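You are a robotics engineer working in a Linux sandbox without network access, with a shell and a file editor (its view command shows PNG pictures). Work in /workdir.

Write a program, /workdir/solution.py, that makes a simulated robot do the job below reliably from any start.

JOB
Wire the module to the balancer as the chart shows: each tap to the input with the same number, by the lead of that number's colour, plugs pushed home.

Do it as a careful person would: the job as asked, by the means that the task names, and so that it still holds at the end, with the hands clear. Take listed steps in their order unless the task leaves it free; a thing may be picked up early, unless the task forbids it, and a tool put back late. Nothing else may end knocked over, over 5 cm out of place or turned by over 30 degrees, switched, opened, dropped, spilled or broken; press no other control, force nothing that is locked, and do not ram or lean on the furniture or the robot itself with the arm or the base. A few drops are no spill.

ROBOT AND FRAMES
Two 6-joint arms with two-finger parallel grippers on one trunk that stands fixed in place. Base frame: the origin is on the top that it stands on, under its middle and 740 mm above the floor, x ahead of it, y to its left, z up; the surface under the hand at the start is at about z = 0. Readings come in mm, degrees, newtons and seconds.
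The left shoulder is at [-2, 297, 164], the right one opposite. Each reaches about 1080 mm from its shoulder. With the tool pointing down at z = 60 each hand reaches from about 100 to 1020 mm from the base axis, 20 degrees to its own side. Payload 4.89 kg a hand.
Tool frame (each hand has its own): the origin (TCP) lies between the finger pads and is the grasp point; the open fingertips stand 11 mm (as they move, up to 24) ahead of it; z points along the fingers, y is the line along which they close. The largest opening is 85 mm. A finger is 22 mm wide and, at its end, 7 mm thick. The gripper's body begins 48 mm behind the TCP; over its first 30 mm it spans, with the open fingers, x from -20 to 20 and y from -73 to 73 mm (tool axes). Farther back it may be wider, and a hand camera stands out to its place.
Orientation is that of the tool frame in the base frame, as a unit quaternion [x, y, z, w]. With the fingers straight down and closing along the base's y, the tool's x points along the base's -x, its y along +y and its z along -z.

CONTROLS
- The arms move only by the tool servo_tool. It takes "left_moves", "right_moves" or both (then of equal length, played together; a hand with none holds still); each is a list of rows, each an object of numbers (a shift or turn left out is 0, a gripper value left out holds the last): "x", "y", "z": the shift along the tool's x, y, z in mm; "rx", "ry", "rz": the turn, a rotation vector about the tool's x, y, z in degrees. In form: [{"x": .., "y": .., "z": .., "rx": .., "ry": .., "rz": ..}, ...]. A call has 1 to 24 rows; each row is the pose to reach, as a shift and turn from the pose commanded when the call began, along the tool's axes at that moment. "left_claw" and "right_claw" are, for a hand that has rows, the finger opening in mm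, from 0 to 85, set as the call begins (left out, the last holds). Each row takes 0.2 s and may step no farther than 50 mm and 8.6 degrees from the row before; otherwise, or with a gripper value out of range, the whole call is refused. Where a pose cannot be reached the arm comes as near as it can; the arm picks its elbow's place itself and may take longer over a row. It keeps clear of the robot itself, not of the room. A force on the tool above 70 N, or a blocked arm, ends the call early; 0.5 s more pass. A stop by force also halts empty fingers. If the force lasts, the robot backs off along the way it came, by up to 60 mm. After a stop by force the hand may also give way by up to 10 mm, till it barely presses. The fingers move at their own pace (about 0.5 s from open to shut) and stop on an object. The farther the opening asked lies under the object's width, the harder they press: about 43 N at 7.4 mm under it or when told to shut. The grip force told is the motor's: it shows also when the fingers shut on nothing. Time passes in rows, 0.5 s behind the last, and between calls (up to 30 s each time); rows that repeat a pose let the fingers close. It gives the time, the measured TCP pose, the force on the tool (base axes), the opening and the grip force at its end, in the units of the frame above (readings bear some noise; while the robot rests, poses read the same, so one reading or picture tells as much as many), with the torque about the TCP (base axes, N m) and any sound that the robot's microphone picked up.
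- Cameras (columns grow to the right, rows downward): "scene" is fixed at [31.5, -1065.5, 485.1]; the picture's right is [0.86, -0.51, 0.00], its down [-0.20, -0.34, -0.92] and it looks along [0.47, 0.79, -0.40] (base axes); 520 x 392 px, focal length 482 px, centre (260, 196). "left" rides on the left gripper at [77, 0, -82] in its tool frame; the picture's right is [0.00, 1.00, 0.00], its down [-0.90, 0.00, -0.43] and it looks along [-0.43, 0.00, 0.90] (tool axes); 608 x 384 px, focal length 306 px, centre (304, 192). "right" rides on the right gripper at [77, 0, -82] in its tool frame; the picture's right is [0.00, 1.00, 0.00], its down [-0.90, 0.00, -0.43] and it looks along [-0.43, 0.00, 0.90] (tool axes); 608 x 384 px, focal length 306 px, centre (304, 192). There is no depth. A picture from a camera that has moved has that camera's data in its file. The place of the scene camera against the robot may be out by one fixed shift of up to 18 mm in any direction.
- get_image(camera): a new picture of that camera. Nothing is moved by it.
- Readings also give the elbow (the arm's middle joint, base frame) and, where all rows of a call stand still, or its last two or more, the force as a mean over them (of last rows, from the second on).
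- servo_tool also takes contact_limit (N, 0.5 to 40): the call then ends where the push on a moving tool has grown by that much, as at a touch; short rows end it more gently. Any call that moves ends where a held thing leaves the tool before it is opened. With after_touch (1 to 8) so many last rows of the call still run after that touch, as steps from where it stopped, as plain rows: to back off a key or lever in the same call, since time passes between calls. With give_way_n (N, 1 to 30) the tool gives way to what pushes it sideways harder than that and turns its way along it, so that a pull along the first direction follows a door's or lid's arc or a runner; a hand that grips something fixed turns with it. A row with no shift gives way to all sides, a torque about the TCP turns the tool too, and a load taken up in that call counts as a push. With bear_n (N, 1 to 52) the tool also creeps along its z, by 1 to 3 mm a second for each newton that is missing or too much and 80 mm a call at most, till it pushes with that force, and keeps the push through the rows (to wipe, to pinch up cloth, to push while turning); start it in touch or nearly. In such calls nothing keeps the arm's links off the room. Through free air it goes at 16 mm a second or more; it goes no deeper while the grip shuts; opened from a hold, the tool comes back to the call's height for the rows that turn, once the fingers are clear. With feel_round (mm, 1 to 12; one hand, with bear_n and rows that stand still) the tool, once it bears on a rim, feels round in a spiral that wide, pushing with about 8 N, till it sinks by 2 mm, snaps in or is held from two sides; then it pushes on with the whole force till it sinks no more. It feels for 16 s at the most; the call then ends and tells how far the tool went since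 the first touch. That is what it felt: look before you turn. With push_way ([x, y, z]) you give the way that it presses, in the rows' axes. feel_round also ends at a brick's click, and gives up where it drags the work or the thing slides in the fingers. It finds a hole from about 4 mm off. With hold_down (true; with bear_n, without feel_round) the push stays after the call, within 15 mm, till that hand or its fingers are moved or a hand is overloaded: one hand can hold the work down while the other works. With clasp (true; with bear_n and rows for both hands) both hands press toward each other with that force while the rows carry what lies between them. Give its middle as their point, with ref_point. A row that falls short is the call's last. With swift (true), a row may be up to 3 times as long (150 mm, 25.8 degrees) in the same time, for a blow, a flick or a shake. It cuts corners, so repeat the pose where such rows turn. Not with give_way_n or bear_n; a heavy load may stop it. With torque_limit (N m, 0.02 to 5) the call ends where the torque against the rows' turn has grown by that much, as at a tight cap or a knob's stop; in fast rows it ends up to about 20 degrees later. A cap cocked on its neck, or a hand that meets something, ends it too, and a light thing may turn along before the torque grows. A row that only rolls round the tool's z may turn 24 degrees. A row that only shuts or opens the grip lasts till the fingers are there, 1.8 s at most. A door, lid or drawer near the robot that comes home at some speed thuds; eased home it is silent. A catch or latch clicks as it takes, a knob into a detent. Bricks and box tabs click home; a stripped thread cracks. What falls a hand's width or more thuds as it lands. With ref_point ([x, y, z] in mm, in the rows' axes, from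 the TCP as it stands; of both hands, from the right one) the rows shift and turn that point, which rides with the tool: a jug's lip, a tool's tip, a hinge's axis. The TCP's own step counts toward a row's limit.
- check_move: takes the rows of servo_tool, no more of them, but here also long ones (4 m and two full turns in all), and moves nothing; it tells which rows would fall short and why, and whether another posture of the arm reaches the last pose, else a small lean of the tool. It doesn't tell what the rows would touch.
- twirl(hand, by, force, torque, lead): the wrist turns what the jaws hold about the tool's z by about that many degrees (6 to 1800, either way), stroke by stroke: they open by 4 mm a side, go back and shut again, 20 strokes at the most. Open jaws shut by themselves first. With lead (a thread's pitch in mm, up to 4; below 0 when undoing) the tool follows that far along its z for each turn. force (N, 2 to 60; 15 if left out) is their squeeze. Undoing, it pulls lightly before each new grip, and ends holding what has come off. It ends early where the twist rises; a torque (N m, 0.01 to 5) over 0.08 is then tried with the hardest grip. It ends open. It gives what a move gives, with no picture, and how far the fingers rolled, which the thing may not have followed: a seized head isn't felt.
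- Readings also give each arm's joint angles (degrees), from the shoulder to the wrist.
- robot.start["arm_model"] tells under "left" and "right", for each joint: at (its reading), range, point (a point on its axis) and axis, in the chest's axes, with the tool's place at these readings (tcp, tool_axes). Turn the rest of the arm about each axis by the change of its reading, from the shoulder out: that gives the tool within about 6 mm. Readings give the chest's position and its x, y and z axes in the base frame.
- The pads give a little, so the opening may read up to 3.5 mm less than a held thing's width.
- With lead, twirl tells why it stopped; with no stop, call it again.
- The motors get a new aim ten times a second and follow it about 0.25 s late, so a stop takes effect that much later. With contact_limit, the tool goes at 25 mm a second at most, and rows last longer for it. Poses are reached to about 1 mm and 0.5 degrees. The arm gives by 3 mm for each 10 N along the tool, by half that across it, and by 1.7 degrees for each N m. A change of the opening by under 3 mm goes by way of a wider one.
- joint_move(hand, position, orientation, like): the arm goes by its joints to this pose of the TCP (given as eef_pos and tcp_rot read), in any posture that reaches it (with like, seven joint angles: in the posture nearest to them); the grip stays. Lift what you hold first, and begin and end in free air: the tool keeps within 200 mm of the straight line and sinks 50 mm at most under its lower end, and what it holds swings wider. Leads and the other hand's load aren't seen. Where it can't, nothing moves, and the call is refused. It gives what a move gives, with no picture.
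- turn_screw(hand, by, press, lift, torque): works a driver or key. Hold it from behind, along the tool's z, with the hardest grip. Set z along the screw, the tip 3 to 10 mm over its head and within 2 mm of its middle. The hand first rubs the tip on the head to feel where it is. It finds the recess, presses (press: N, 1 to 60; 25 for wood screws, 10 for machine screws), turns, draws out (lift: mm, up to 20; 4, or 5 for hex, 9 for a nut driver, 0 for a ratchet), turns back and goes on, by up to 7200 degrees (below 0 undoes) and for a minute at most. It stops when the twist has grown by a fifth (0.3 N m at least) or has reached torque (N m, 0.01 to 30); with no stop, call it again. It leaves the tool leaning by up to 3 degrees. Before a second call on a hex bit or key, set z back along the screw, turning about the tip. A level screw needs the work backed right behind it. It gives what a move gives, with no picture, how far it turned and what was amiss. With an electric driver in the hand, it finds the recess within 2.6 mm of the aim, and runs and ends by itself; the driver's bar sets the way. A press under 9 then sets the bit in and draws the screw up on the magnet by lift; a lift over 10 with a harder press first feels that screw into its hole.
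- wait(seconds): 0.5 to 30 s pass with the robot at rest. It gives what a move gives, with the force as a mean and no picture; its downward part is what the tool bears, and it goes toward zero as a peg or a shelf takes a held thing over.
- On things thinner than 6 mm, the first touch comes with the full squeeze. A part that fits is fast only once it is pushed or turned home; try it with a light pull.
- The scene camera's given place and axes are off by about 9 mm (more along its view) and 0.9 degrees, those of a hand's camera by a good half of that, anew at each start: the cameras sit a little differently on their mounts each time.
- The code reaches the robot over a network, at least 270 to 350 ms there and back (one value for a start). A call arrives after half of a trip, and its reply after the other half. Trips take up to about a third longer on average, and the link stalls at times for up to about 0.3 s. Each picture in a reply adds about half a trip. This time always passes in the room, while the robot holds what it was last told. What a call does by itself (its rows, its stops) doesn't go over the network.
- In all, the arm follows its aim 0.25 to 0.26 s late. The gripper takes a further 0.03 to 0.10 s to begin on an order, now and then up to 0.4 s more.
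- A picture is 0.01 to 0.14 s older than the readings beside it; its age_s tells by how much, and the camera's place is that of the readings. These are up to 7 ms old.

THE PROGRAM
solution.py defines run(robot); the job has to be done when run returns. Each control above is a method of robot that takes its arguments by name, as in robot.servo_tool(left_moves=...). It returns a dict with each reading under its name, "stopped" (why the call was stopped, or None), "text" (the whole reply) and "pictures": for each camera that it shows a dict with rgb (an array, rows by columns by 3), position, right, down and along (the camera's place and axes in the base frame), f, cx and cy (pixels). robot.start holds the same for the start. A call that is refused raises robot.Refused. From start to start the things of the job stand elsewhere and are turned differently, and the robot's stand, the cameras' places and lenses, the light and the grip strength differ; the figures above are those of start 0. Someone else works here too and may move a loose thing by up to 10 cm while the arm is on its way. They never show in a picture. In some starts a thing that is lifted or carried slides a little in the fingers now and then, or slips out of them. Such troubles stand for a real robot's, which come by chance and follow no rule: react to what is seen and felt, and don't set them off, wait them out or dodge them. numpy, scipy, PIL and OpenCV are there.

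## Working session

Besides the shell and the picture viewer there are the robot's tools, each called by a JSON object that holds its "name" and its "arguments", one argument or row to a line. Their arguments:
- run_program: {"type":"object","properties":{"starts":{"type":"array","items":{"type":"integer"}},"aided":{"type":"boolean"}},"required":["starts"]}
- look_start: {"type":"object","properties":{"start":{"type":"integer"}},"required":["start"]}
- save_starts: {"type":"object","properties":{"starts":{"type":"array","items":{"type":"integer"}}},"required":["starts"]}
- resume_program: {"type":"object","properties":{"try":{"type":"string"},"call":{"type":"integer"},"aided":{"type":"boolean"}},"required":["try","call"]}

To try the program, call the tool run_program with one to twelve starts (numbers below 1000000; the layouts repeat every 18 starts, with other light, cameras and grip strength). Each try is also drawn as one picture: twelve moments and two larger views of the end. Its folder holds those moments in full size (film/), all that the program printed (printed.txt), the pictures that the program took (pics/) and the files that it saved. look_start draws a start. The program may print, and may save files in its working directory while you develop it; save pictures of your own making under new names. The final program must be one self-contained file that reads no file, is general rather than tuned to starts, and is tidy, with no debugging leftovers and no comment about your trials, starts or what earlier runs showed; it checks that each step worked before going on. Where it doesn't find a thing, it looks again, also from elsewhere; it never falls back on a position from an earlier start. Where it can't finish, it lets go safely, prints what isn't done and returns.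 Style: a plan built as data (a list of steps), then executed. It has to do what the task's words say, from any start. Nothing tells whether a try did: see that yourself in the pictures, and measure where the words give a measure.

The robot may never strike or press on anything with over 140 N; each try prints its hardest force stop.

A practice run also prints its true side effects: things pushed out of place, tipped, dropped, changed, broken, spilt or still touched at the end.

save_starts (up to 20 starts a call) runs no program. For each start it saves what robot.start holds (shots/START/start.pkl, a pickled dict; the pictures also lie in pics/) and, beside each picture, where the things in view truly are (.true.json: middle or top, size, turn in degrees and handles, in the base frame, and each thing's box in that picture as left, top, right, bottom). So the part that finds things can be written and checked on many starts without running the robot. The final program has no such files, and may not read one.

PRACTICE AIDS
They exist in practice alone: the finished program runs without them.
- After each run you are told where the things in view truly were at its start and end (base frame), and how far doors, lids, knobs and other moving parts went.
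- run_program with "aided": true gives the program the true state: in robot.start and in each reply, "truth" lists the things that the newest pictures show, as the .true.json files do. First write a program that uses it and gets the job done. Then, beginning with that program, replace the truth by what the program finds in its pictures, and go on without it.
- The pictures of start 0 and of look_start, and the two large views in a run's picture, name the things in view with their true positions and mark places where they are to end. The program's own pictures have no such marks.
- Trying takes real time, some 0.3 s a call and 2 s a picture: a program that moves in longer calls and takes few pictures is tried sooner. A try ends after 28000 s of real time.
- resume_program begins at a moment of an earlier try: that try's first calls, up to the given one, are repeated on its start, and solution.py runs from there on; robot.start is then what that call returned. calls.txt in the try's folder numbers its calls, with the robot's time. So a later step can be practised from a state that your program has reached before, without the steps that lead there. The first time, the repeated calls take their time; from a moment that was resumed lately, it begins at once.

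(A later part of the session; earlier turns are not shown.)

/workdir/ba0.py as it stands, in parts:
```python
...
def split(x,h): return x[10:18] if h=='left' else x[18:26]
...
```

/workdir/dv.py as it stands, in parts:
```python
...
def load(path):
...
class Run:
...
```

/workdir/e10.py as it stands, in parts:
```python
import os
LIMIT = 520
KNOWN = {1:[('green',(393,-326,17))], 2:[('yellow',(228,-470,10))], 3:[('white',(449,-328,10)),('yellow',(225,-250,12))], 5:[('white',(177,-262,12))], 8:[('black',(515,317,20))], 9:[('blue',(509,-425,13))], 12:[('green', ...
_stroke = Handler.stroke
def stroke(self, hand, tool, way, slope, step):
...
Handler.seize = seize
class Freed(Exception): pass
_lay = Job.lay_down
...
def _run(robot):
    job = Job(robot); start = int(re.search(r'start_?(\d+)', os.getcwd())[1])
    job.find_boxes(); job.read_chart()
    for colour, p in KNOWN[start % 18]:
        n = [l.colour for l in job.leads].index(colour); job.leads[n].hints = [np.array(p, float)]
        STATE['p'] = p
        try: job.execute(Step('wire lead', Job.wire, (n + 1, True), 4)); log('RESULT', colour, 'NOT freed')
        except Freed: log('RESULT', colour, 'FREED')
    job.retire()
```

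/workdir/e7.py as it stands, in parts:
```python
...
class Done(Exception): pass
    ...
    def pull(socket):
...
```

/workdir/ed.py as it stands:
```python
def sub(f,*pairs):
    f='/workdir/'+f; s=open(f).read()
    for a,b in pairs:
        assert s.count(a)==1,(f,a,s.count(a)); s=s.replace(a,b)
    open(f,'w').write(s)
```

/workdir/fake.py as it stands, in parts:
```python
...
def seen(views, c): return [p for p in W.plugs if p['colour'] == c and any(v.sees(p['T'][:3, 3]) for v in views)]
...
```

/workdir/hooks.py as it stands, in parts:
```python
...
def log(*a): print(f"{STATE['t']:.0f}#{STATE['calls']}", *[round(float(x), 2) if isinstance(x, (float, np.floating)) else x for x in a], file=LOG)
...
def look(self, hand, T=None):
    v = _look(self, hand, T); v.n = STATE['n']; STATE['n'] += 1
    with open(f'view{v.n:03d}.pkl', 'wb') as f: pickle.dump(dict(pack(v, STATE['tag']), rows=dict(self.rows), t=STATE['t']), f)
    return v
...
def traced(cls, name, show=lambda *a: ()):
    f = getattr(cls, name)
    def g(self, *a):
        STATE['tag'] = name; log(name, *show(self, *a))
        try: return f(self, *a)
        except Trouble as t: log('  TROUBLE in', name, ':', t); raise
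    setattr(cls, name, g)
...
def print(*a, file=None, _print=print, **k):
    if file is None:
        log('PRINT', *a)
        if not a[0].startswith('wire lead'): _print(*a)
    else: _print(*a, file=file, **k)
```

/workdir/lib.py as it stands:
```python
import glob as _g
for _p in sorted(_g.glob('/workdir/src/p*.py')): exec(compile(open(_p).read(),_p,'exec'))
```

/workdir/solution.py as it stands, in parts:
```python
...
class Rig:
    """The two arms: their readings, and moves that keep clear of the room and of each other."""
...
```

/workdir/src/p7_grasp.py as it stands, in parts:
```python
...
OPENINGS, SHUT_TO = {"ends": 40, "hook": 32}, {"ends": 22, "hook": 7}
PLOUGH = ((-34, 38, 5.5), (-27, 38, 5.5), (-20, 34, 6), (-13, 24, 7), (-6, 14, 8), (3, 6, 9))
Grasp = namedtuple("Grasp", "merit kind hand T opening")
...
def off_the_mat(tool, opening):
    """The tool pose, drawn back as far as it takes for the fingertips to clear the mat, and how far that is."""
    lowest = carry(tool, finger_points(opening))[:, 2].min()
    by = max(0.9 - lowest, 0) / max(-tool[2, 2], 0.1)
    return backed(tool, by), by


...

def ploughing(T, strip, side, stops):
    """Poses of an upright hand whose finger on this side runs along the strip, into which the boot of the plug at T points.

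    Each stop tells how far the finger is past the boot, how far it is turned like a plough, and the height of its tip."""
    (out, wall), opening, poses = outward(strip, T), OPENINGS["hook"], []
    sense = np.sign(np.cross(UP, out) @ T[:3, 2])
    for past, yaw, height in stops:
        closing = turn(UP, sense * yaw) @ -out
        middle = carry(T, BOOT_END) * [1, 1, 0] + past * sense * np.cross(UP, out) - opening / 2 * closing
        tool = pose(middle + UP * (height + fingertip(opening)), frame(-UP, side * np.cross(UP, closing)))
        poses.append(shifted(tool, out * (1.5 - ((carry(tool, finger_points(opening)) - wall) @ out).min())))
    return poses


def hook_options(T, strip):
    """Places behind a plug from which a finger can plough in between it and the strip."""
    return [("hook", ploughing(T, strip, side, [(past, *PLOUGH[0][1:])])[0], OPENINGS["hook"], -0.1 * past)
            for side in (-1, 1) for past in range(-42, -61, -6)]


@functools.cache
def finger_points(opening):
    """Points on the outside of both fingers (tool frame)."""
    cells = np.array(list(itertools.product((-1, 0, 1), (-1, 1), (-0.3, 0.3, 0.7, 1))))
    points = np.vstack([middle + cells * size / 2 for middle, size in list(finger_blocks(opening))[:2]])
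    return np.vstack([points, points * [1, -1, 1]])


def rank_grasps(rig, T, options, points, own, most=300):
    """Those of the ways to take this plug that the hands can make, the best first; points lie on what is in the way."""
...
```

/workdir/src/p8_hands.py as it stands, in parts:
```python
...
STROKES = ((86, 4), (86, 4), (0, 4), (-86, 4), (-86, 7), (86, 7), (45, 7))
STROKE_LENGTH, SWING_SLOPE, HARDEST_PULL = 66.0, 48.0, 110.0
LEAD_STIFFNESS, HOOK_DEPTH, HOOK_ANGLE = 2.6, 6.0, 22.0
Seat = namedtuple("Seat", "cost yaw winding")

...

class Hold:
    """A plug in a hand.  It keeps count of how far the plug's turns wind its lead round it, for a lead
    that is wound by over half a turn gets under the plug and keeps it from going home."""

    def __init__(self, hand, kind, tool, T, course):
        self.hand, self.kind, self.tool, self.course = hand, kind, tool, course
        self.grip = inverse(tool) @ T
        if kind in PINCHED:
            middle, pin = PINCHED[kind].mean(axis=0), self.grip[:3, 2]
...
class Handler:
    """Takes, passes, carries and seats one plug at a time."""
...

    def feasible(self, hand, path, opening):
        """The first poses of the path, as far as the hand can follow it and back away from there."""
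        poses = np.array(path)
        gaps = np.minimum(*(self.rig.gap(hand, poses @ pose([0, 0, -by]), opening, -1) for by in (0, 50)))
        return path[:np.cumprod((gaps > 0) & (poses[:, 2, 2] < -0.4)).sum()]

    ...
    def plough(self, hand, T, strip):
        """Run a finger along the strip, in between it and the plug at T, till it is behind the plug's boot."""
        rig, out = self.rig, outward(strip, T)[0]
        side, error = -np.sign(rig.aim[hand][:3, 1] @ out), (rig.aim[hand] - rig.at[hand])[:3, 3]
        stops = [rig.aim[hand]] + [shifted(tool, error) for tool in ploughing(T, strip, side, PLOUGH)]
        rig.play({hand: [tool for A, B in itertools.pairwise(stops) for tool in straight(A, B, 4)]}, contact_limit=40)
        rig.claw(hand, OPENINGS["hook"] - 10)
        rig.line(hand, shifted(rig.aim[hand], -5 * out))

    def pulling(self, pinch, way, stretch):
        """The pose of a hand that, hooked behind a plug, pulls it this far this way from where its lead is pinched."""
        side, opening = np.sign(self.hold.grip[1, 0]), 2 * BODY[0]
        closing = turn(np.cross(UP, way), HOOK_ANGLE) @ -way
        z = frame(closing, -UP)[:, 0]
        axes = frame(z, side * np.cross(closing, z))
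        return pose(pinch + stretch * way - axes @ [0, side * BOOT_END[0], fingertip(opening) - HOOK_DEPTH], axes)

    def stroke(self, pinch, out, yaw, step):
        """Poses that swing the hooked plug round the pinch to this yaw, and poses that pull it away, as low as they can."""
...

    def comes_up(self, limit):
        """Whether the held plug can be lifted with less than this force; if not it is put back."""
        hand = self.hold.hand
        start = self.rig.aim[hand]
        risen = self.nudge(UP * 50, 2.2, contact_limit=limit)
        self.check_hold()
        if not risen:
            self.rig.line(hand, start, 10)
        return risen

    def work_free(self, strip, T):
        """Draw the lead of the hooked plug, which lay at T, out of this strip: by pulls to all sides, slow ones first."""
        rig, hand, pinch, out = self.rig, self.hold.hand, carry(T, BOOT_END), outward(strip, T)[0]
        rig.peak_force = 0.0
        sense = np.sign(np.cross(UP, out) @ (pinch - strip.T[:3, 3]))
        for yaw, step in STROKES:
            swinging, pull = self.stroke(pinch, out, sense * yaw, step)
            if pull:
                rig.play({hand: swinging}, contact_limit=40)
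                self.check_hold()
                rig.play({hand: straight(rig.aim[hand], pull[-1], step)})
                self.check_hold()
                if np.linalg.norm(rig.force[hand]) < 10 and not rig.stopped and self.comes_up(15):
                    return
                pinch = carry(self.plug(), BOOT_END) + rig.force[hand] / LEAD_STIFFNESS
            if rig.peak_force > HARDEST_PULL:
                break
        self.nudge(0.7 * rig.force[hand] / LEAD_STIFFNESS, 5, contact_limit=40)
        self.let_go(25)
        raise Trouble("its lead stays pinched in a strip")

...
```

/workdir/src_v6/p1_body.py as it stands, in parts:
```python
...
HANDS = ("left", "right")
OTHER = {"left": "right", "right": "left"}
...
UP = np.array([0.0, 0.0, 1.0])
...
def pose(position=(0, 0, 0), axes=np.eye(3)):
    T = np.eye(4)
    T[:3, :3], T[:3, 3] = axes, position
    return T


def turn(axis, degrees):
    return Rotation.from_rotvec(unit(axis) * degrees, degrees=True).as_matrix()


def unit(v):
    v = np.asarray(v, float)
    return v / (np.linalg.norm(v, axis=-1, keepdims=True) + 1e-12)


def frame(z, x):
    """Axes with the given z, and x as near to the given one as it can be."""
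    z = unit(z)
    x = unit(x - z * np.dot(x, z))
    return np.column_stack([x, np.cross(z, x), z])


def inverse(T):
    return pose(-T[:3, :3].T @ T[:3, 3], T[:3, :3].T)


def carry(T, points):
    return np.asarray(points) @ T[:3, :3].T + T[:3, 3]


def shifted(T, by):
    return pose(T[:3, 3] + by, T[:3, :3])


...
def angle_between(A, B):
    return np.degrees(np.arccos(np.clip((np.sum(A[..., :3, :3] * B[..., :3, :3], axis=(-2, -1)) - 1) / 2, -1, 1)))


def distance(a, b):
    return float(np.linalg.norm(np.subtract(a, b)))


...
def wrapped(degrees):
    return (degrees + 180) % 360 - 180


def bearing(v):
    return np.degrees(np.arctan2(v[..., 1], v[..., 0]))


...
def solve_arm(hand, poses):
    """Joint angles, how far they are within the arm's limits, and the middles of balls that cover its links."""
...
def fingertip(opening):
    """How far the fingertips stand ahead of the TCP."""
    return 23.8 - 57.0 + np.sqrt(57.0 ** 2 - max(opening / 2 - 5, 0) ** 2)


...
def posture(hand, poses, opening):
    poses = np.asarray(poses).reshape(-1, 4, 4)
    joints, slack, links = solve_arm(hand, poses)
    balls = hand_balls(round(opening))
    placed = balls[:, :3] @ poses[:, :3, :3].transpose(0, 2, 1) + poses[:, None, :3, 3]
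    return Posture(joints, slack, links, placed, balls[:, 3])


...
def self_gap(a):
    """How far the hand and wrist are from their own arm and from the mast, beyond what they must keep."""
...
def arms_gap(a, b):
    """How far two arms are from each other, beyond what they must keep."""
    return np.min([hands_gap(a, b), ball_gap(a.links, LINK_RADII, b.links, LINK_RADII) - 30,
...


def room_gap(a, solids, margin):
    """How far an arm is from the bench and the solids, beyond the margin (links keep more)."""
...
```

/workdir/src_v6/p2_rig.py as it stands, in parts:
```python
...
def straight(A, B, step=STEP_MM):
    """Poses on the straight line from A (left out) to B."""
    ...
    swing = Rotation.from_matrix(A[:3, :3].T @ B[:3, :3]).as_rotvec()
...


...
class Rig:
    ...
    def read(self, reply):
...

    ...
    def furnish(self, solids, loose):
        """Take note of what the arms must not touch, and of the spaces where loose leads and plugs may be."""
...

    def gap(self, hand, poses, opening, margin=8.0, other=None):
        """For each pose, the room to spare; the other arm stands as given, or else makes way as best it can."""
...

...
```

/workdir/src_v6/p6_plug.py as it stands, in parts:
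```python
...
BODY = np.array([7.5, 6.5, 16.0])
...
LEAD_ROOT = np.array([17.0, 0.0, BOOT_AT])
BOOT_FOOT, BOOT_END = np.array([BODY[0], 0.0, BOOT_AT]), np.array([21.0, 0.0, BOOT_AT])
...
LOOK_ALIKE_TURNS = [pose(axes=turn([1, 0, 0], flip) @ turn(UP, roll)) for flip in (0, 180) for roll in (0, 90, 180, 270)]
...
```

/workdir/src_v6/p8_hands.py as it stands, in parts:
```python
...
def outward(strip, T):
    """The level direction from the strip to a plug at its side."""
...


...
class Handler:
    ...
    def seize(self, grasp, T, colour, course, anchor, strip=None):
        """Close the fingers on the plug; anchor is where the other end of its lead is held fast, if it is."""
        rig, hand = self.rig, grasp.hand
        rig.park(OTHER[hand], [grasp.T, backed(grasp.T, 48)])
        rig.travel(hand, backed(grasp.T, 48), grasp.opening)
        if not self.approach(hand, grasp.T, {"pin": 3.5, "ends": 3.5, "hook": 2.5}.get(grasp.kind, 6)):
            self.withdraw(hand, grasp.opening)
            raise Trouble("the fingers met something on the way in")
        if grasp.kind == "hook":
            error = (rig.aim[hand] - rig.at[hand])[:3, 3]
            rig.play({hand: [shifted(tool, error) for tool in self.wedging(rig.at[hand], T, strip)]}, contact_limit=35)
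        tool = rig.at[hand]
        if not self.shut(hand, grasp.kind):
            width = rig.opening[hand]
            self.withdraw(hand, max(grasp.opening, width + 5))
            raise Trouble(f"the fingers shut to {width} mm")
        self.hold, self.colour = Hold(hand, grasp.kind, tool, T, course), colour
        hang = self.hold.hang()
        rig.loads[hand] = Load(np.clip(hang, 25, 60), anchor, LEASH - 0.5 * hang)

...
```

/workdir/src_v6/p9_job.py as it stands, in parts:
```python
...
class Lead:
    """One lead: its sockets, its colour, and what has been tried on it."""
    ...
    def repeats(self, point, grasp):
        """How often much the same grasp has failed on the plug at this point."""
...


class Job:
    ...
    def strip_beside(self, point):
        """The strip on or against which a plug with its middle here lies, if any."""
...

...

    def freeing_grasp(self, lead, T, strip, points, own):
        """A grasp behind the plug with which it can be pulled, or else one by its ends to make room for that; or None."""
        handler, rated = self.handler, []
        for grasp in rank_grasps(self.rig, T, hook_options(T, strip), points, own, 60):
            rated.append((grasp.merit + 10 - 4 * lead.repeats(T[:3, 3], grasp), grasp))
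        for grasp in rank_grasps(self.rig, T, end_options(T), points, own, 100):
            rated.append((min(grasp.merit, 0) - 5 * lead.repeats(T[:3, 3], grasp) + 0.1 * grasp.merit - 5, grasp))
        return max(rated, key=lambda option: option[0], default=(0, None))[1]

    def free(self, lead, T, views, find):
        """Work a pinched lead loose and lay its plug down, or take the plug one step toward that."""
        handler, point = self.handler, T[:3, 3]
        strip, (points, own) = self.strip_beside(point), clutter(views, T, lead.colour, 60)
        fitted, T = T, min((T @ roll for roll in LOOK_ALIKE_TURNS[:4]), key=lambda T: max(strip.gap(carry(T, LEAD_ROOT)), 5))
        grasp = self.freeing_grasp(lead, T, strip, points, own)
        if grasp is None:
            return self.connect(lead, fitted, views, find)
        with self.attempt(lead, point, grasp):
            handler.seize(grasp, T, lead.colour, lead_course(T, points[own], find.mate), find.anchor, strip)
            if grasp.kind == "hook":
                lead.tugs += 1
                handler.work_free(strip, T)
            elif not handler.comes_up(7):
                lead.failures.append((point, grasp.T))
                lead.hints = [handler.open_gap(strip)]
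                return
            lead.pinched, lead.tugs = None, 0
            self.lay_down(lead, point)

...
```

View /workdir/v/a.png

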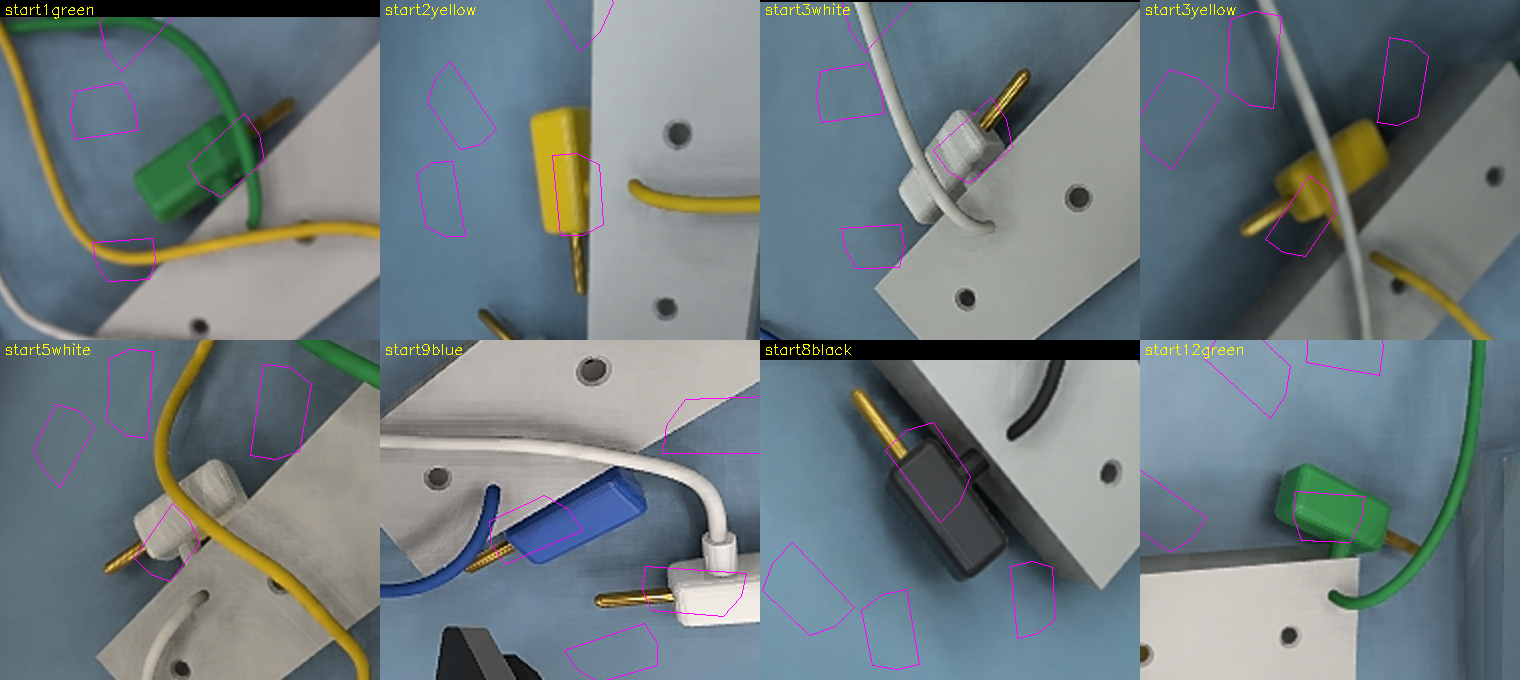

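```bash
cd /workdir && python3 - <<'E'
import re
s=open('src/p8_hands.py').read()
a=s.index('    def pulling'); b=s.index('    def comes_up')
s=s[:a]+'''    def stroke(self, hand, tool, side, pinch, way, step):
        """For a hand at this pose, with its finger on this side behind a plug: poses that swing the plug round
        the pinch in its lead to face this way, and poses that pull it away from there, as low as they can."""
        def first_clear(level, places):
            poses = [pulling(pinch, side, level, *place) for place in places]
            return next((T for T, gap in zip(poses, self.rig.gap(hand, poses, 15, 0)) if gap > 0), None)

        now = unit(-side * tool[:3, 1] * [1, 1, 0])
        stops = [first_clear(turn(UP, by) @ now, [(SWING_SLOPE, stretch) for stretch in range(8, 21)])
                 for by in np.linspace(0, wrapped(bearing(way) - bearing(now)), 9)]
        end = first_clear(way, [(slope, STROKE_LENGTH) for slope in range(14, 46, 4)])
        if any(T is None for T in stops + [end]):
            return [], []
        swinging = [T for A, B in itertools.pairwise([tool] + stops) for T in straight(A, B, 5)]
        return swinging, self.feasible(hand, straight(stops[-1], end, step), 15)

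    def hook_merit(self, grasp, T, strip):
        """How well a hand could go on from this grasp to plough and to pull along the strip; None if it could not."""
        out = outward(strip, T)[0]
        side = -np.sign(grasp.T[:3, 1] @ out)
        path = ploughing(T, strip, side, PLOUGH)
        if len(self.feasible(grasp.hand, path, grasp.opening)) < len(path):
            return None
        pulls = [self.stroke(grasp.hand, path[-1], side, carry(T, BOOT_END), turn(UP, yaw) @ out, 4)[1] for yaw in (-86, 86)]
        lows = sorted(min(len(pull), 12) * (1 - max(pull[-1][2, 3] - 80, 0) / 50) if pull else 0 for pull in pulls)
        return 0.5 * lows[0] + lows[1]

'''+s[b:]
s=s.replace('''class Hold:''','''def pulling(pinch, side, way, slope, stretch):
    """The pose of a hand that, hooked behind a plug, pulls it this far from the pinch in its lead: this way and upward."""
    opening, across = 2 * BODY[0], np.cross(way, UP)
    closing = turn(across, slope - HOOK_ANGLE) @ -way
    z = frame(closing, -UP)[:, 0]
    axes = frame(z, side * np.cross(closing, z))
    root = pinch + stretch * turn(across, slope) @ way
    return pose(root - axes @ [0, side * BOOT_END[0], fingertip(opening) - HOOK_DEPTH], axes)


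class Hold:''',1)
s=s.replace('''swinging, pull = self.stroke(pinch, out, sense * yaw, step)''','''swinging, pull = self.stroke(hand, rig.aim[hand], side, pinch, turn(UP, sense * yaw) @ out, step)''')
s=s.replace('''        sense = np.sign(np.cross(UP, out) @ (pinch - strip.T[:3, 3]))
''','''        side, sense = np.sign(self.hold.grip[1, 0]), np.sign(np.cross(UP, out) @ (pinch - strip.T[:3, 3]))
''')
open('src/p8_hands.py','w').write(s)
from ed import sub
sub('src/p9_job.py',('''            rated.append((grasp.merit + 10 - 4 * lead.repeats(T[:3, 3], grasp), grasp))
''','''            merit = handler.hook_merit(grasp, T, strip)
            if merit is not None:
                rated.append((0.3 * grasp.merit + merit - 4 * lead.repeats(T[:3, 3], grasp), grasp))
'''))
E
cat > t37.py <<'E'
from dv import *
import time,sys
S=pickle.load(open('snags.pkl','rb'))
for name,colour,T,points,own,rows,ns in S:
    if name.startswith('024') or int(name.split('start')[1])>18: continue
    r=Run(name); r.b.rows=rows; r.b.furnish(); rig=r.rig; t=time.time()
    job=Job.__new__(Job); job.rig,job.bench=rig,r.b; H=job.handler=Handler(rig,r.b)
    strip=job.strip_beside(T[:3,3]); T=min((T @ roll for roll in LOOK_ALIKE_TURNS[:4]), key=lambda T: max(strip.gap(carry(T, LEAD_ROOT)), 5)); L=inverse(strip.T)@T
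    print(name[1:],colour,np.round(L[:3,3]+[0,0,12]),np.round(strip.T[:2,3]-rows['balancer'][:2]),'out',np.round(outward(strip,T)[0][:2]),end=' ')
    G=rank_grasps(rig,T,hook_options(T,strip),points,own,60); out,wall=outward(strip,T); pinch=carry(T,BOOT_END)
    g=job.freeing_grasp(Lead(0,colour),T,strip,points,own); print(g.kind,g.hand,round(g.merit),'%.1fs'%(time.time()-t)); seen=set()
    for g in G:
        side=-np.sign(g.T[:3,1]@out); W=ploughing(T,strip,side,PLOUGH)
        if (g.hand,side) in seen: continue
        seen.add((g.hand,side)); m=H.hook_merit(g,T,strip)
        if m is None: continue
        S_=[H.stroke(g.hand,W[-1],side,pinch,turn(UP,y)@out,4) for y in (86,0,-86)]
        print('    ',g.hand,side,round(g.merit),round(m),'strokes',[(len(a),len(b))+((round(b[-1][2,3]),) if b else ()) for a,b in S_])
E
python3 build.py && python3 t37.py
```

```text
17_start1 green [-34.   6.  15.] [ 205. -280.] out [-1. -0.] hook right -16 3.0s
     right -1.0 -16 13 strokes [(22, 3, 51), (14, 18, 48), (22, 15, 81)]
     right 1.0 -16 18 strokes [(22, 17, 54), (14, 18, 48), (22, 15, 81)]
     left -1.0 -18 0 strokes [(0, 0), (14, 18, 48), (0, 0)]
     left 1.0 -18 12 strokes [(22, 16, 54), (14, 18, 48), (0, 0)]
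17_start2 yellow [-32.   9.  10.] [ -15. -280.] out [-1. -0.] ends right 15 0.2s
17_start3 white [-30. -47.  10.] [ 205. -280.] out [-1.  0.] hook right 0 2.9s
     right -1.0 0 13 strokes [(23, 2, 51), (15, 18, 50), (23, 18, 50)]
     right 1.0 0 18 strokes [(23, 18, 50), (15, 18, 50), (23, 16, 83)]
     left -1.0 -2 0 strokes [(0, 0), (15, 18, 50), (0, 0)]
     left 1.0 -2 12 strokes [(23, 17, 68), (15, 18, 50), (0, 0)]
17_start3 yellow [-34.  31.  11.] [ -15. -280.] out [-1.  0.] hook left -6 1.0s
     left 1.0 -6 18 strokes [(22, 18, 55), (14, 16, 49), (22, 18, 49)]
17_start5 white [-32. -33.  11.] [ -15. -280.] out [-1.  0.] hook left -29 0.9s
     left 1.0 -29 18 strokes [(22, 15, 80), (14, 15, 84), (22, 17, 53)]
17_start9 blue [ 30. -46.  11.] [ 205. -280.] out [ 1. -0.] hook right -18 1.6s
     right -1.0 -18 18 strokes [(23, 17, 54), (15, 18, 48), (23, 18, 48)]
     right 1.0 -18 12 strokes [(0, 0), (15, 18, 48), (23, 18, 48)]
15_start8 black [36. 38. 20.] [205. 280.] out [ 1. -0.] hook left -1 2.2s
     left -1.0 -1 12 strokes [(22, 18, 48), (14, 18, 48), (0, 0)]
     left 1.0 -1 12 strokes [(0, 0), (14, 18, 48), (22, 17, 54)]
     right 1.0 -3 12 strokes [(22, 15, 64), (14, 16, 53), (0, 0)]
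15_start12 green [-32.  79.  15.] [ 205. -280.] out [-1.  0.] hook right -2 2.9s
     right -1.0 -2 0 strokes [(0, 0), (15, 18, 50), (0, 0)]
     right 1.0 -2 0 strokes [(0, 0), (15, 18, 50), (0, 0)]
     left -1.0 -2 0 strokes [(0, 0), (15, 18, 50), (0, 0)]
     left 1.0 -2 0 strokes [(0, 0), (15, 18, 50), (0, 0)]
```

```bash
cd /workdir && python3 - <<'E'
from ed import sub
sub('src/p7_grasp.py',('def ploughing(T, strip, side, stops):\n    """Poses of an upright hand whose','def ploughing(T, strip, side, lean, stops):\n    """Poses of a hand whose'),
('''        tool = pose(middle + UP * (height + fingertip(opening)), frame(-UP, side * np.cross(UP, closing)))
''','''        axes = frame(-UP, side * np.cross(UP, closing)) @ turn([0, 1, 0], lean)
        tool = pose(middle + UP * (height + 6 * abs(axes[2, 0])) - fingertip(opening) * axes[:, 2], axes)
'''),
('''    return [("hook", ploughing(T, strip, side, [(past, *PLOUGH[0][1:])])[0], OPENINGS["hook"], -0.1 * past)
            for side in (-1, 1) for past in range(-42, -61, -6)]''','''    return [("hook", ploughing(T, strip, side, lean, [(past, *PLOUGH[0][1:])])[0], OPENINGS["hook"], -0.1 * past)
            for side in (-1, 1) for lean in HOOK_LEANS for past in (-42, -49, -56)]


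def lean_of(tool):
    return np.degrees(np.arctan2(tool[2, 0], -tool[2, 2]))'''),
('PLOUGH = (','HOOK_LEANS = (0, -12, 12, -24, 24)\nPLOUGH = ('))
sub('src/p8_hands.py',('def pulling(pinch, side, way, slope, stretch):','def pulling(pinch, side, way, lean, slope, stretch):'),
('''    axes = frame(z, side * np.cross(closing, z))
    root''','''    axes = frame(z, side * np.cross(closing, z)) @ turn([0, 1, 0], lean)
    root'''),
('''        def first_clear(level, places):
            poses = [pulling(pinch, side, level, *place) for place in places]
            return next((T for T, gap in zip(poses, self.rig.gap(hand, poses, 15, 0)) if gap > 0), None)

        now = unit(-side * tool[:3, 1] * [1, 1, 0])
        stops = [first_clear(turn(UP, by) @ now, [(SWING_SLOPE, stretch) for stretch in range(8, 21)])
                 for by in np.linspace(0, wrapped(bearing(way) - bearing(now)), 9)]
        end = first_clear(way, [(slope, STROKE_LENGTH) for slope in range(14, 46, 4)])
        if any(T is None for T in stops + [end]):
            return [], []
        swinging = [T for A, B in itertools.pairwise([tool] + stops) for T in straight(A, B, 5)]
        return swinging, self.feasible(hand, straight(stops[-1], end, step), 15)
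''','''        now, stops = unit(-side * tool[:3, 1] * [1, 1, 0]), [tool]
        stages = [(turn(UP, by) @ now, [(SWING_SLOPE, stretch) for stretch in range(8, 21, 2)])
                  for by in np.linspace(0, wrapped(bearing(way) - bearing(now)), 9)]
        for level, places in stages + [(way, [(slope, STROKE_LENGTH) for slope in range(14, 46, 4)])]:
            poses = np.array([pulling(pinch, side, level, lean, *place) for place in places for lean in HOOK_LEANS])
            costs = np.repeat(range(len(places)), len(HOOK_LEANS)) + 0.1 * np.abs(lean_of(poses) - lean_of(stops[-1]))
            clear = np.minimum(*(self.rig.gap(hand, poses @ pose([0, 0, -by]), 15, 0) for by in (0, 50))) > 0
            if not clear.any():
                return [], []
            stops.append(poses[clear][costs[clear].argmin()])
        swinging = [T for A, B in itertools.pairwise(stops[:-1]) for T in straight(A, B, 5)]
        if len(self.feasible(hand, swinging, 15, -4)) < len(swinging):
            return [], []
        return swinging, self.feasible(hand, straight(*stops[-2:], step), 15)
'''),
('def feasible(self, hand, path, opening):','def feasible(self, hand, path, opening, margin=-1):'),('poses @ pose([0, 0, -by]), opening, -1) for by in (0, 50)))\n        return path','poses @ pose([0, 0, -by]), opening, margin) for by in (0, 50)))\n        return path'),
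('path = ploughing(T, strip, side, PLOUGH)','path = ploughing(T, strip, side, lean_of(grasp.T), PLOUGH)'),
('for tool in ploughing(T, strip, side, PLOUGH)]','for tool in ploughing(T, strip, side, lean_of(rig.aim[hand]), PLOUGH)]'))
sub('src/p7_grasp.py',('np.arctan2(tool[2, 0], -tool[2, 2])','np.arctan2(tool[..., 2, 0], -tool[..., 2, 2])'))
sub('t37.py',('ploughing(T,strip,side,PLOUGH)','ploughing(T,strip,side,lean_of(g.T),PLOUGH); assert angle_between(W[0],g.T)<1'),('(g.hand,side) in seen','(g.hand,side,round(lean_of(g.T))) in seen'),('seen.add((g.hand,side))','seen.add((g.hand,side,round(lean_of(g.T))))'),
("if m is None: continue","if m is None or m<=best: continue\n        best=m"),("seen=set()","seen=set(); best=-1"),("g.hand,side,round(g.merit)","g.hand,side,round(lean_of(g.T)),round(g.merit)"))
E
python3 build.py && python3 t37.py
```

```text
17_start1 green [-34.   6.  15.] [ 205. -280.] out [-1. -0.] hook right -16 16.3s
     right -1.0 0 -16 13 strokes [(22, 3, 52), (14, 18, 48), (22, 15, 81)]
     right 1.0 0 -16 18 strokes [(22, 17, 54), (14, 18, 48), (22, 15, 81)]
17_start2 yellow [-32.   9.  10.] [ -15. -280.] out [-1. -0.] ends right 15 0.3s
17_start3 white [-30. -47.  10.] [ 205. -280.] out [-1.  0.] hook right -1 31.2s
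     right -1.0 0 0 13 strokes [(23, 2, 51), (15, 18, 50), (23, 18, 50)]
     right 1.0 0 0 18 strokes [(23, 18, 50), (15, 18, 50), (23, 16, 83)]
     right 1.0 -12 0 18 strokes [(23, 18, 50), (15, 18, 50), (23, 15, 83)]
     right 1.0 -24 -1 18 strokes [(23, 17, 49), (15, 18, 49), (23, 15, 77)]
17_start3 yellow [-34.  31.  11.] [ -15. -280.] out [-1.  0.] hook left -7 13.8s
     right -1.0 24 -5 16 strokes [(21, 8, 53), (13, 18, 48), (21, 17, 48)]
     left 1.0 -24 -7 18 strokes [(21, 17, 55), (13, 18, 48), (21, 17, 48)]
17_start5 white [-32. -33.  11.] [ -15. -280.] out [-1.  0.] hook left -16 6.0s
     left 1.0 12 -16 18 strokes [(22, 17, 51), (14, 10, 47), (22, 17, 53)]
17_start9 blue [ 30. -46.  11.] [ 205. -280.] out [ 1. -0.] hook right -27 16.8s
     right -1.0 12 -27 18 strokes [(22, 17, 53), (14, 18, 47), (22, 17, 47)]
15_start8 black [36. 38. 20.] [205. 280.] out [ 1. -0.] hook right -2 24.1s
     left -1.0 12 0 12 strokes [(22, 17, 47), (14, 18, 47), (0, 0)]
     right 1.0 -12 -2 18 strokes [(22, 16, 59), (14, 18, 47), (22, 16, 52)]
15_start12 green [-32.  79.  15.] [ 205. -280.] out [-1.  0.] hook right -2 18.5s
     right -1.0 0 -2 0 strokes [(0, 0), (15, 18, 50), (0, 0)]
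```

```bash
cd /workdir && cat > t40.py <<'E'
from dv import *
import time,sys
S=pickle.load(open('snags.pkl','rb'))
def why(rig,hand,poses,op,margin):
    own=posture(hand,poses,op); apart=np.max([arms_gap(own,arm) for arm in rig.aside[OTHER[hand]]],axis=0)
    return np.round([room_gap(own,rig.solids,margin),self_gap(own),apart,own.slack]).T
for name,colour,T,points,own,rows,ns in S:
    if name not in ('017_start2','015_start12'): continue
    r=Run(name); r.b.rows=rows; r.b.furnish(); rig=r.rig; t=time.time()
    job=Job.__new__(Job); job.rig,job.bench=rig,r.b; H=job.handler=Handler(rig,r.b)
    strip=job.strip_beside(T[:3,3]); T=min((T @ roll for roll in LOOK_ALIKE_TURNS[:4]), key=lambda T: max(strip.gap(carry(T, LEAD_ROOT)), 5)); out,wall=outward(strip,T); pinch=carry(T,BOOT_END)
    print(name,pinch,rows)
    for hand in HANDS:
        for side in (-1,1):
            if 'start2' in name:
                for lean in (0,-24,24):
                    print(hand,side,lean,why(rig,hand,ploughing(T,strip,side,lean,PLOUGH),32,-1).min(axis=0), np.round(solve_arm(hand,ploughing(T,strip,side,lean,PLOUGH))[0][[0,-1],5]))
            elif hand=='right':
                for yaw in (-86,-60,-30,30,60,86):
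                    print(hand,side,yaw,why(rig,hand,[pulling(pinch,side,turn(UP,yaw)@out,0,48,s) for s in (20,)],15,0),why(rig,hand,[pulling(pinch,side,turn(UP,yaw)@out,0,22,66)],15,0))
E
python3 t40.py
```

```text
017_start2 [ 249.43 -474.31   17.77] {'module': array([ 451.53, -206.12,    0.08]), 'balancer': array([ 275.67, -199.55,    0.  ])}
left -1 0 [  3.  38.   4. -41.] [-161.  168.]
left -1 -24 [   3.   18.   21. -120.] [-164.  170.]
left -1 24 [  3.  56. -30. -39.] [-160.  168.]
left 1 0 [ 3. 38. -6. 43.] [ 19. -12.]
left 1 -24 [  3.  56. -30. 484.] [ 20. -12.]
left 1 24 [   3.   18.   14. -120.] [ 16. -10.]
right -1 0 [  3. -77. 142. -75.] [ 160. -175.]
right -1 -24 [  3. -13. 297. -65.] [ 170. -178.]
right -1 24 [-175.  -91.  222. -381.] [ 175. -146.]
right 1 0 [  3. -77. 142. -75.] [-20.   5.]
right 1 -24 [-175.  -91.  222. -381.] [-5. 34.]
right 1 24 [  3. -53. 297.   3.] [-10.   2.]
015_start12 [469.12  -1.81  19.65] {'module': array([450.66, 180.63,   0.15]), 'balancer': array([274.47, 199.5 ,  -0.  ])}
right -1 -86 [[  5. 169. 322. 375.]] [[-44. 169. 240. 484.]]
right -1 -60 [[  6. 169. 326. 409.]] [[-19. 169. 249. 453.]]
right -1 -30 [[ 13. 170. 323. 451.]] [[ 11. 158. 265. 411.]]
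right -1 30 [[ 11. 159. 323. 505.]] [[ 38. 170. 304. 347.]]
right -1 60 [[ -3. 148. 310. 505.]] [[ 22. 170. 351. 347.]]
right -1 86 [[-14. 143. 288. 375.]] [[ 14. 169. 371. 211.]]
right 1 -86 [[  5. 169. 337. 147.]] [[-44. 169. 274. 271.]]
right 1 -60 [[  6. 169. 326. -14.]] [[-19. 169. 249.  24.]]
right 1 -30 [[ 13. 170. 323. 294.]] [[ 11. 170. 265. 119.]]
right 1 30 [[ 11. 159. 291. 505.]] [[ 38. 170. 301. 347.]]
right 1 60 [[ -3. 148. 273. 505.]] [[ 22. 170. 316. 347.]]
right 1 86 [[-14. 143. 279. 490.]] [[ 14. 169. 368. 366.]]
```

```bash
cd /workdir && python3 - <<'E'
from ed import sub
s=open('src/p7_grasp.py').read()
a=s.index('def ploughing'); b=s.index('@functools.cache\ndef finger_points')
s=s[:a]+'''def ploughing(T, strip, axes, stops):
    """Poses of a hand, at first with these axes, whose finger runs along the strip into which the boot of the plug at T points.

    Each stop tells how far the finger is past the boot, how far it is turned like a plough, and the height of its tip."""
    (out, wall), opening, poses = outward(strip, T), OPENINGS["hook"], []
    sense, side = np.sign(np.cross(UP, out) @ T[:3, 2]), -np.sign(axes[:, 1] @ out)
    for past, yaw, height in stops:
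        turned = axes @ turn(UP, sense * (PLOUGH[0][1] - yaw))
        tip = carry(T, BOOT_END) * [1, 1, 0] + past * sense * np.cross(UP, out) + UP * (height + 6 * abs(turned[2, 0]))
        tool, _ = off_the_mat(pose(tip - turned @ [0, side * opening / 2, fingertip(opening)], turned), opening)
        fingers = carry(tool, finger_points(opening))
        poses.append(shifted(tool, out * (1.5 - ((fingers[fingers[:, 2] < 28] - wall) @ out).min())))
    return poses


def hook_options(T, strip):
    """Places behind a plug from which a finger can plough in between it and the strip."""
    out, options = outward(strip, T)[0], []
    ahead = np.cross(UP, out) * np.sign(np.cross(UP, out) @ T[:3, 2])
    closing = turn(np.cross(out, ahead), PLOUGH[0][1]) @ out
    for side, lean, tilt, past in itertools.product((-1, 1), HOOK_LEANS, (0, -10, 10), (-42, -52)):
        z = turn(out, lean) @ turn(ahead, tilt) @ -UP
        tool = ploughing(T, strip, frame(z, side * np.cross(closing, z)), [(past, *PLOUGH[0][1:])])[0]
        options.append(("hook", tool, OPENINGS["hook"], 0.2 * abs(tilt) + 0.1 * abs(lean) - 0.1 * past))
    return options


'''+s[b:]
open('src/p7_grasp.py','w').write(s)
sub('src/p8_hands.py',('def pulling(pinch, side, way, lean, slope, stretch):','def pulling(pinch, side, way, lean, slope, stretch, tilt):'),
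('turn(across, slope - HOOK_ANGLE) @ -way','turn(across, tilt) @ -way'),
('[(SWING_SLOPE, stretch) for stretch in range(8, 21, 2)]','SWING_PLACES'),
('[(way, [(slope, STROKE_LENGTH) for slope in range(14, 46, 4)])]','[(way, PULL_PLACES)]'),
('0.1 * np.abs(lean_of(poses) - lean_of(stops[-1]))','0.1 * angle_between(poses, stops[-1])'),
('ploughing(T, strip, side, lean_of(grasp.T), PLOUGH)','ploughing(T, strip, grasp.T[:3, :3], PLOUGH)'),
('ploughing(T, strip, side, lean_of(rig.aim[hand]), PLOUGH)','ploughing(T, strip, rig.aim[hand][:3, :3], PLOUGH)'),
('side, error = -np.sign(rig.aim[hand][:3, 1] @ out), (rig.aim[hand] - rig.at[hand])[:3, 3]','error = (rig.aim[hand] - rig.at[hand])[:3, 3]'),
('''STROKE_LENGTH, SWING_SLOPE, HARDEST_PULL = 66.0, 48.0, 110.0
LEAD_STIFFNESS, HOOK_DEPTH, HOOK_ANGLE = 2.6, 6.0, 22.0
''','''SWING_PLACES = ((48, 8, 26), (48, 10, 26), (48, 12, 26), (48, 15, 26), (48, 18, 26), (48, 16, 12), (45, 21, 0))
PULL_PLACES = ((14, 66, -4), (18, 66, 0), (24, 66, 4), (32, 66, 10), (42, 66, 20))
HARDEST_PULL, LEAD_STIFFNESS, HOOK_DEPTH = 110.0, 2.6, 6.0
'''))
s=open('src/p9_job.py').read()
a=s.index('    def freeing_grasp'); b=s.index('    def free(')
s=s[:a]+'''    def freeing_grasp(self, lead, T, strip, points, own):
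        """A grasp behind the plug with which it can be pulled, or else one by its ends to make room for that; or None."""
        best = (-np.inf, None)
        for grasp in rank_grasps(self.rig, T, hook_options(T, strip), points, own):
            merit = 0.3 * grasp.merit - 4 * lead.repeats(T[:3, 3], grasp)
            if merit + 17 > best[0]:
                best = max(best, (merit + self.handler.hook_merit(grasp, T, strip), grasp), key=lambda option: option[0])
        return best[1]

'''+s[b:]
open('src/p9_job.py','w').write(s)
sub('src/p8_hands.py',('''pull along the strip; None if it could not."""''','''pull along the strip."""'''),('''< len(path):
            return None
        pulls''','''< len(path):
            return -np.inf
        pulls'''))
E
cat > t37.py <<'E'
from dv import *
import time,sys
S=pickle.load(open('snags.pkl','rb'))
for name,colour,T,points,own,rows,ns in S:
    if name.startswith('024') or int(name.split('start')[1])>18: continue
    r=Run(name); r.b.rows=rows; r.b.furnish(); rig=r.rig; t=time.time()
    job=Job.__new__(Job); job.rig,job.bench=rig,r.b; H=job.handler=Handler(rig,r.b)
    strip=job.strip_beside(T[:3,3]); T=min((T @ roll for roll in LOOK_ALIKE_TURNS[:4]), key=lambda T: max(strip.gap(carry(T, LEAD_ROOT)), 5)); L=inverse(strip.T)@T
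    print(name[1:],colour,end=' '); out,wall=outward(strip,T); pinch=carry(T,BOOT_END)
    g=job.freeing_grasp(Lead(0,colour),T,strip,points,own); print('%.1fs'%(time.time()-t),end=' ')
    if g is None: print(None); continue
    side=-np.sign(g.T[:3,1]@out); W=ploughing(T,strip,g.T[:3,:3],PLOUGH)
    S_=[H.stroke(g.hand,W[-1],side,pinch,turn(UP,y)@out,4) for y in (86,0,-86)]
    print(g.hand,side,np.round(g.T[:3,2],2),round(g.merit),'yaws',[round(wrapped(bearing(-side*w[:3,1])-bearing(out))) for w in W[::5]],'strokes',[(len(a),len(b))+((round(b[-1][2,3]),round(distance(carry(a[-1],[0,side*21,17.7]),pinch))) if b else ()) for a,b in S_])
E
python3 build.py && python3 t37.py
```

```text
17_start1 green 0.7s right 1.0 [ 0.  0. -1.] -17 yaws [-38, -6] strokes [(23, 17, 50, 12), (14, 18, 50, 8), (23, 14, 86, 12)]
17_start2 yellow 0.7s left 1.0 [-0.17 -0.2  -0.96] -21 yaws [37, 4] strokes [(22, 14, 86, 12), (0, 0), (24, 13, 50, 21)]
17_start3 white 0.7s right 1.0 [ 0.  0. -1.] 0 yaws [-38, -6] strokes [(23, 18, 52, 8), (15, 18, 52, 8), (23, 15, 88, 8)]
17_start3 yellow 1.6s right -1.0 [-0.   -0.41 -0.91] -5 yaws [33, 3] strokes [(21, 9, 51, 10), (13, 18, 49, 8), (22, 17, 49, 15)]
17_start5 white 3.0s left 1.0 [ 0.    0.21 -0.98] -18 yaws [37, 5] strokes [(23, 3, 50, 12), (14, 15, 84, 10), (22, 17, 49, 12)]
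17_start9 blue 1.6s right -1.0 [-0.   -0.41 -0.91] -20 yaws [-33, -3] strokes [(24, 17, 49, 12), (15, 18, 49, 8), (24, 17, 49, 12)]
15_start8 black 49.9s right 1.0 [ 0.  0. -1.] -3 yaws [-38, -6] strokes [(23, 5, 50, 12), (14, 18, 49, 8), (23, 16, 54, 15)]
15_start12 green 45.3s right 1.0 [ 0.  0. -1.] -2 yaws [-38, -6] strokes [(24, 15, 50, 16), (15, 18, 52, 8), (0, 0)]
```

```bash
cd /workdir && python3 - <<'E'
from ed import sub
sub('src/p9_job.py',('hook_options(T, strip), points, own):','hook_options(T, strip), points, own)[:36]:'))
s=open('e10.py').read()
a=s.index('_stroke = '); b=s.index('class Freed')
s=s[:a]+'''_play = Rig.play
def play(self, paths, claws=None, **o):
    r = _play(self, paths, claws, **o); h = next(iter(paths))
    if STATE['tag'] in ('plough', 'work_free'):
        tag = STATE['tag']; n = len(paths[h])
        log('    play', n, r, self.at[h][:3, 3], 'F', self.force[h], 'w', self.opening[h], *(('view', STATE['job'].bench.look(h).n) if n > 3 else ()))
    return r
Rig.play = play
traced(Handler, 'plough')
'''+s[b:]
s=s.replace("job = Job(robot);","job = STATE['job'] = Job(robot);").replace('LIMIT = 520','LIMIT = 420')
open('e10.py','w').write(s)
E
python3 build.py hooks.py e10.py && python3 -c "import ast;ast.parse(open('solution.py').read())" && echo 029 > cur
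```

```text
(no output)
```

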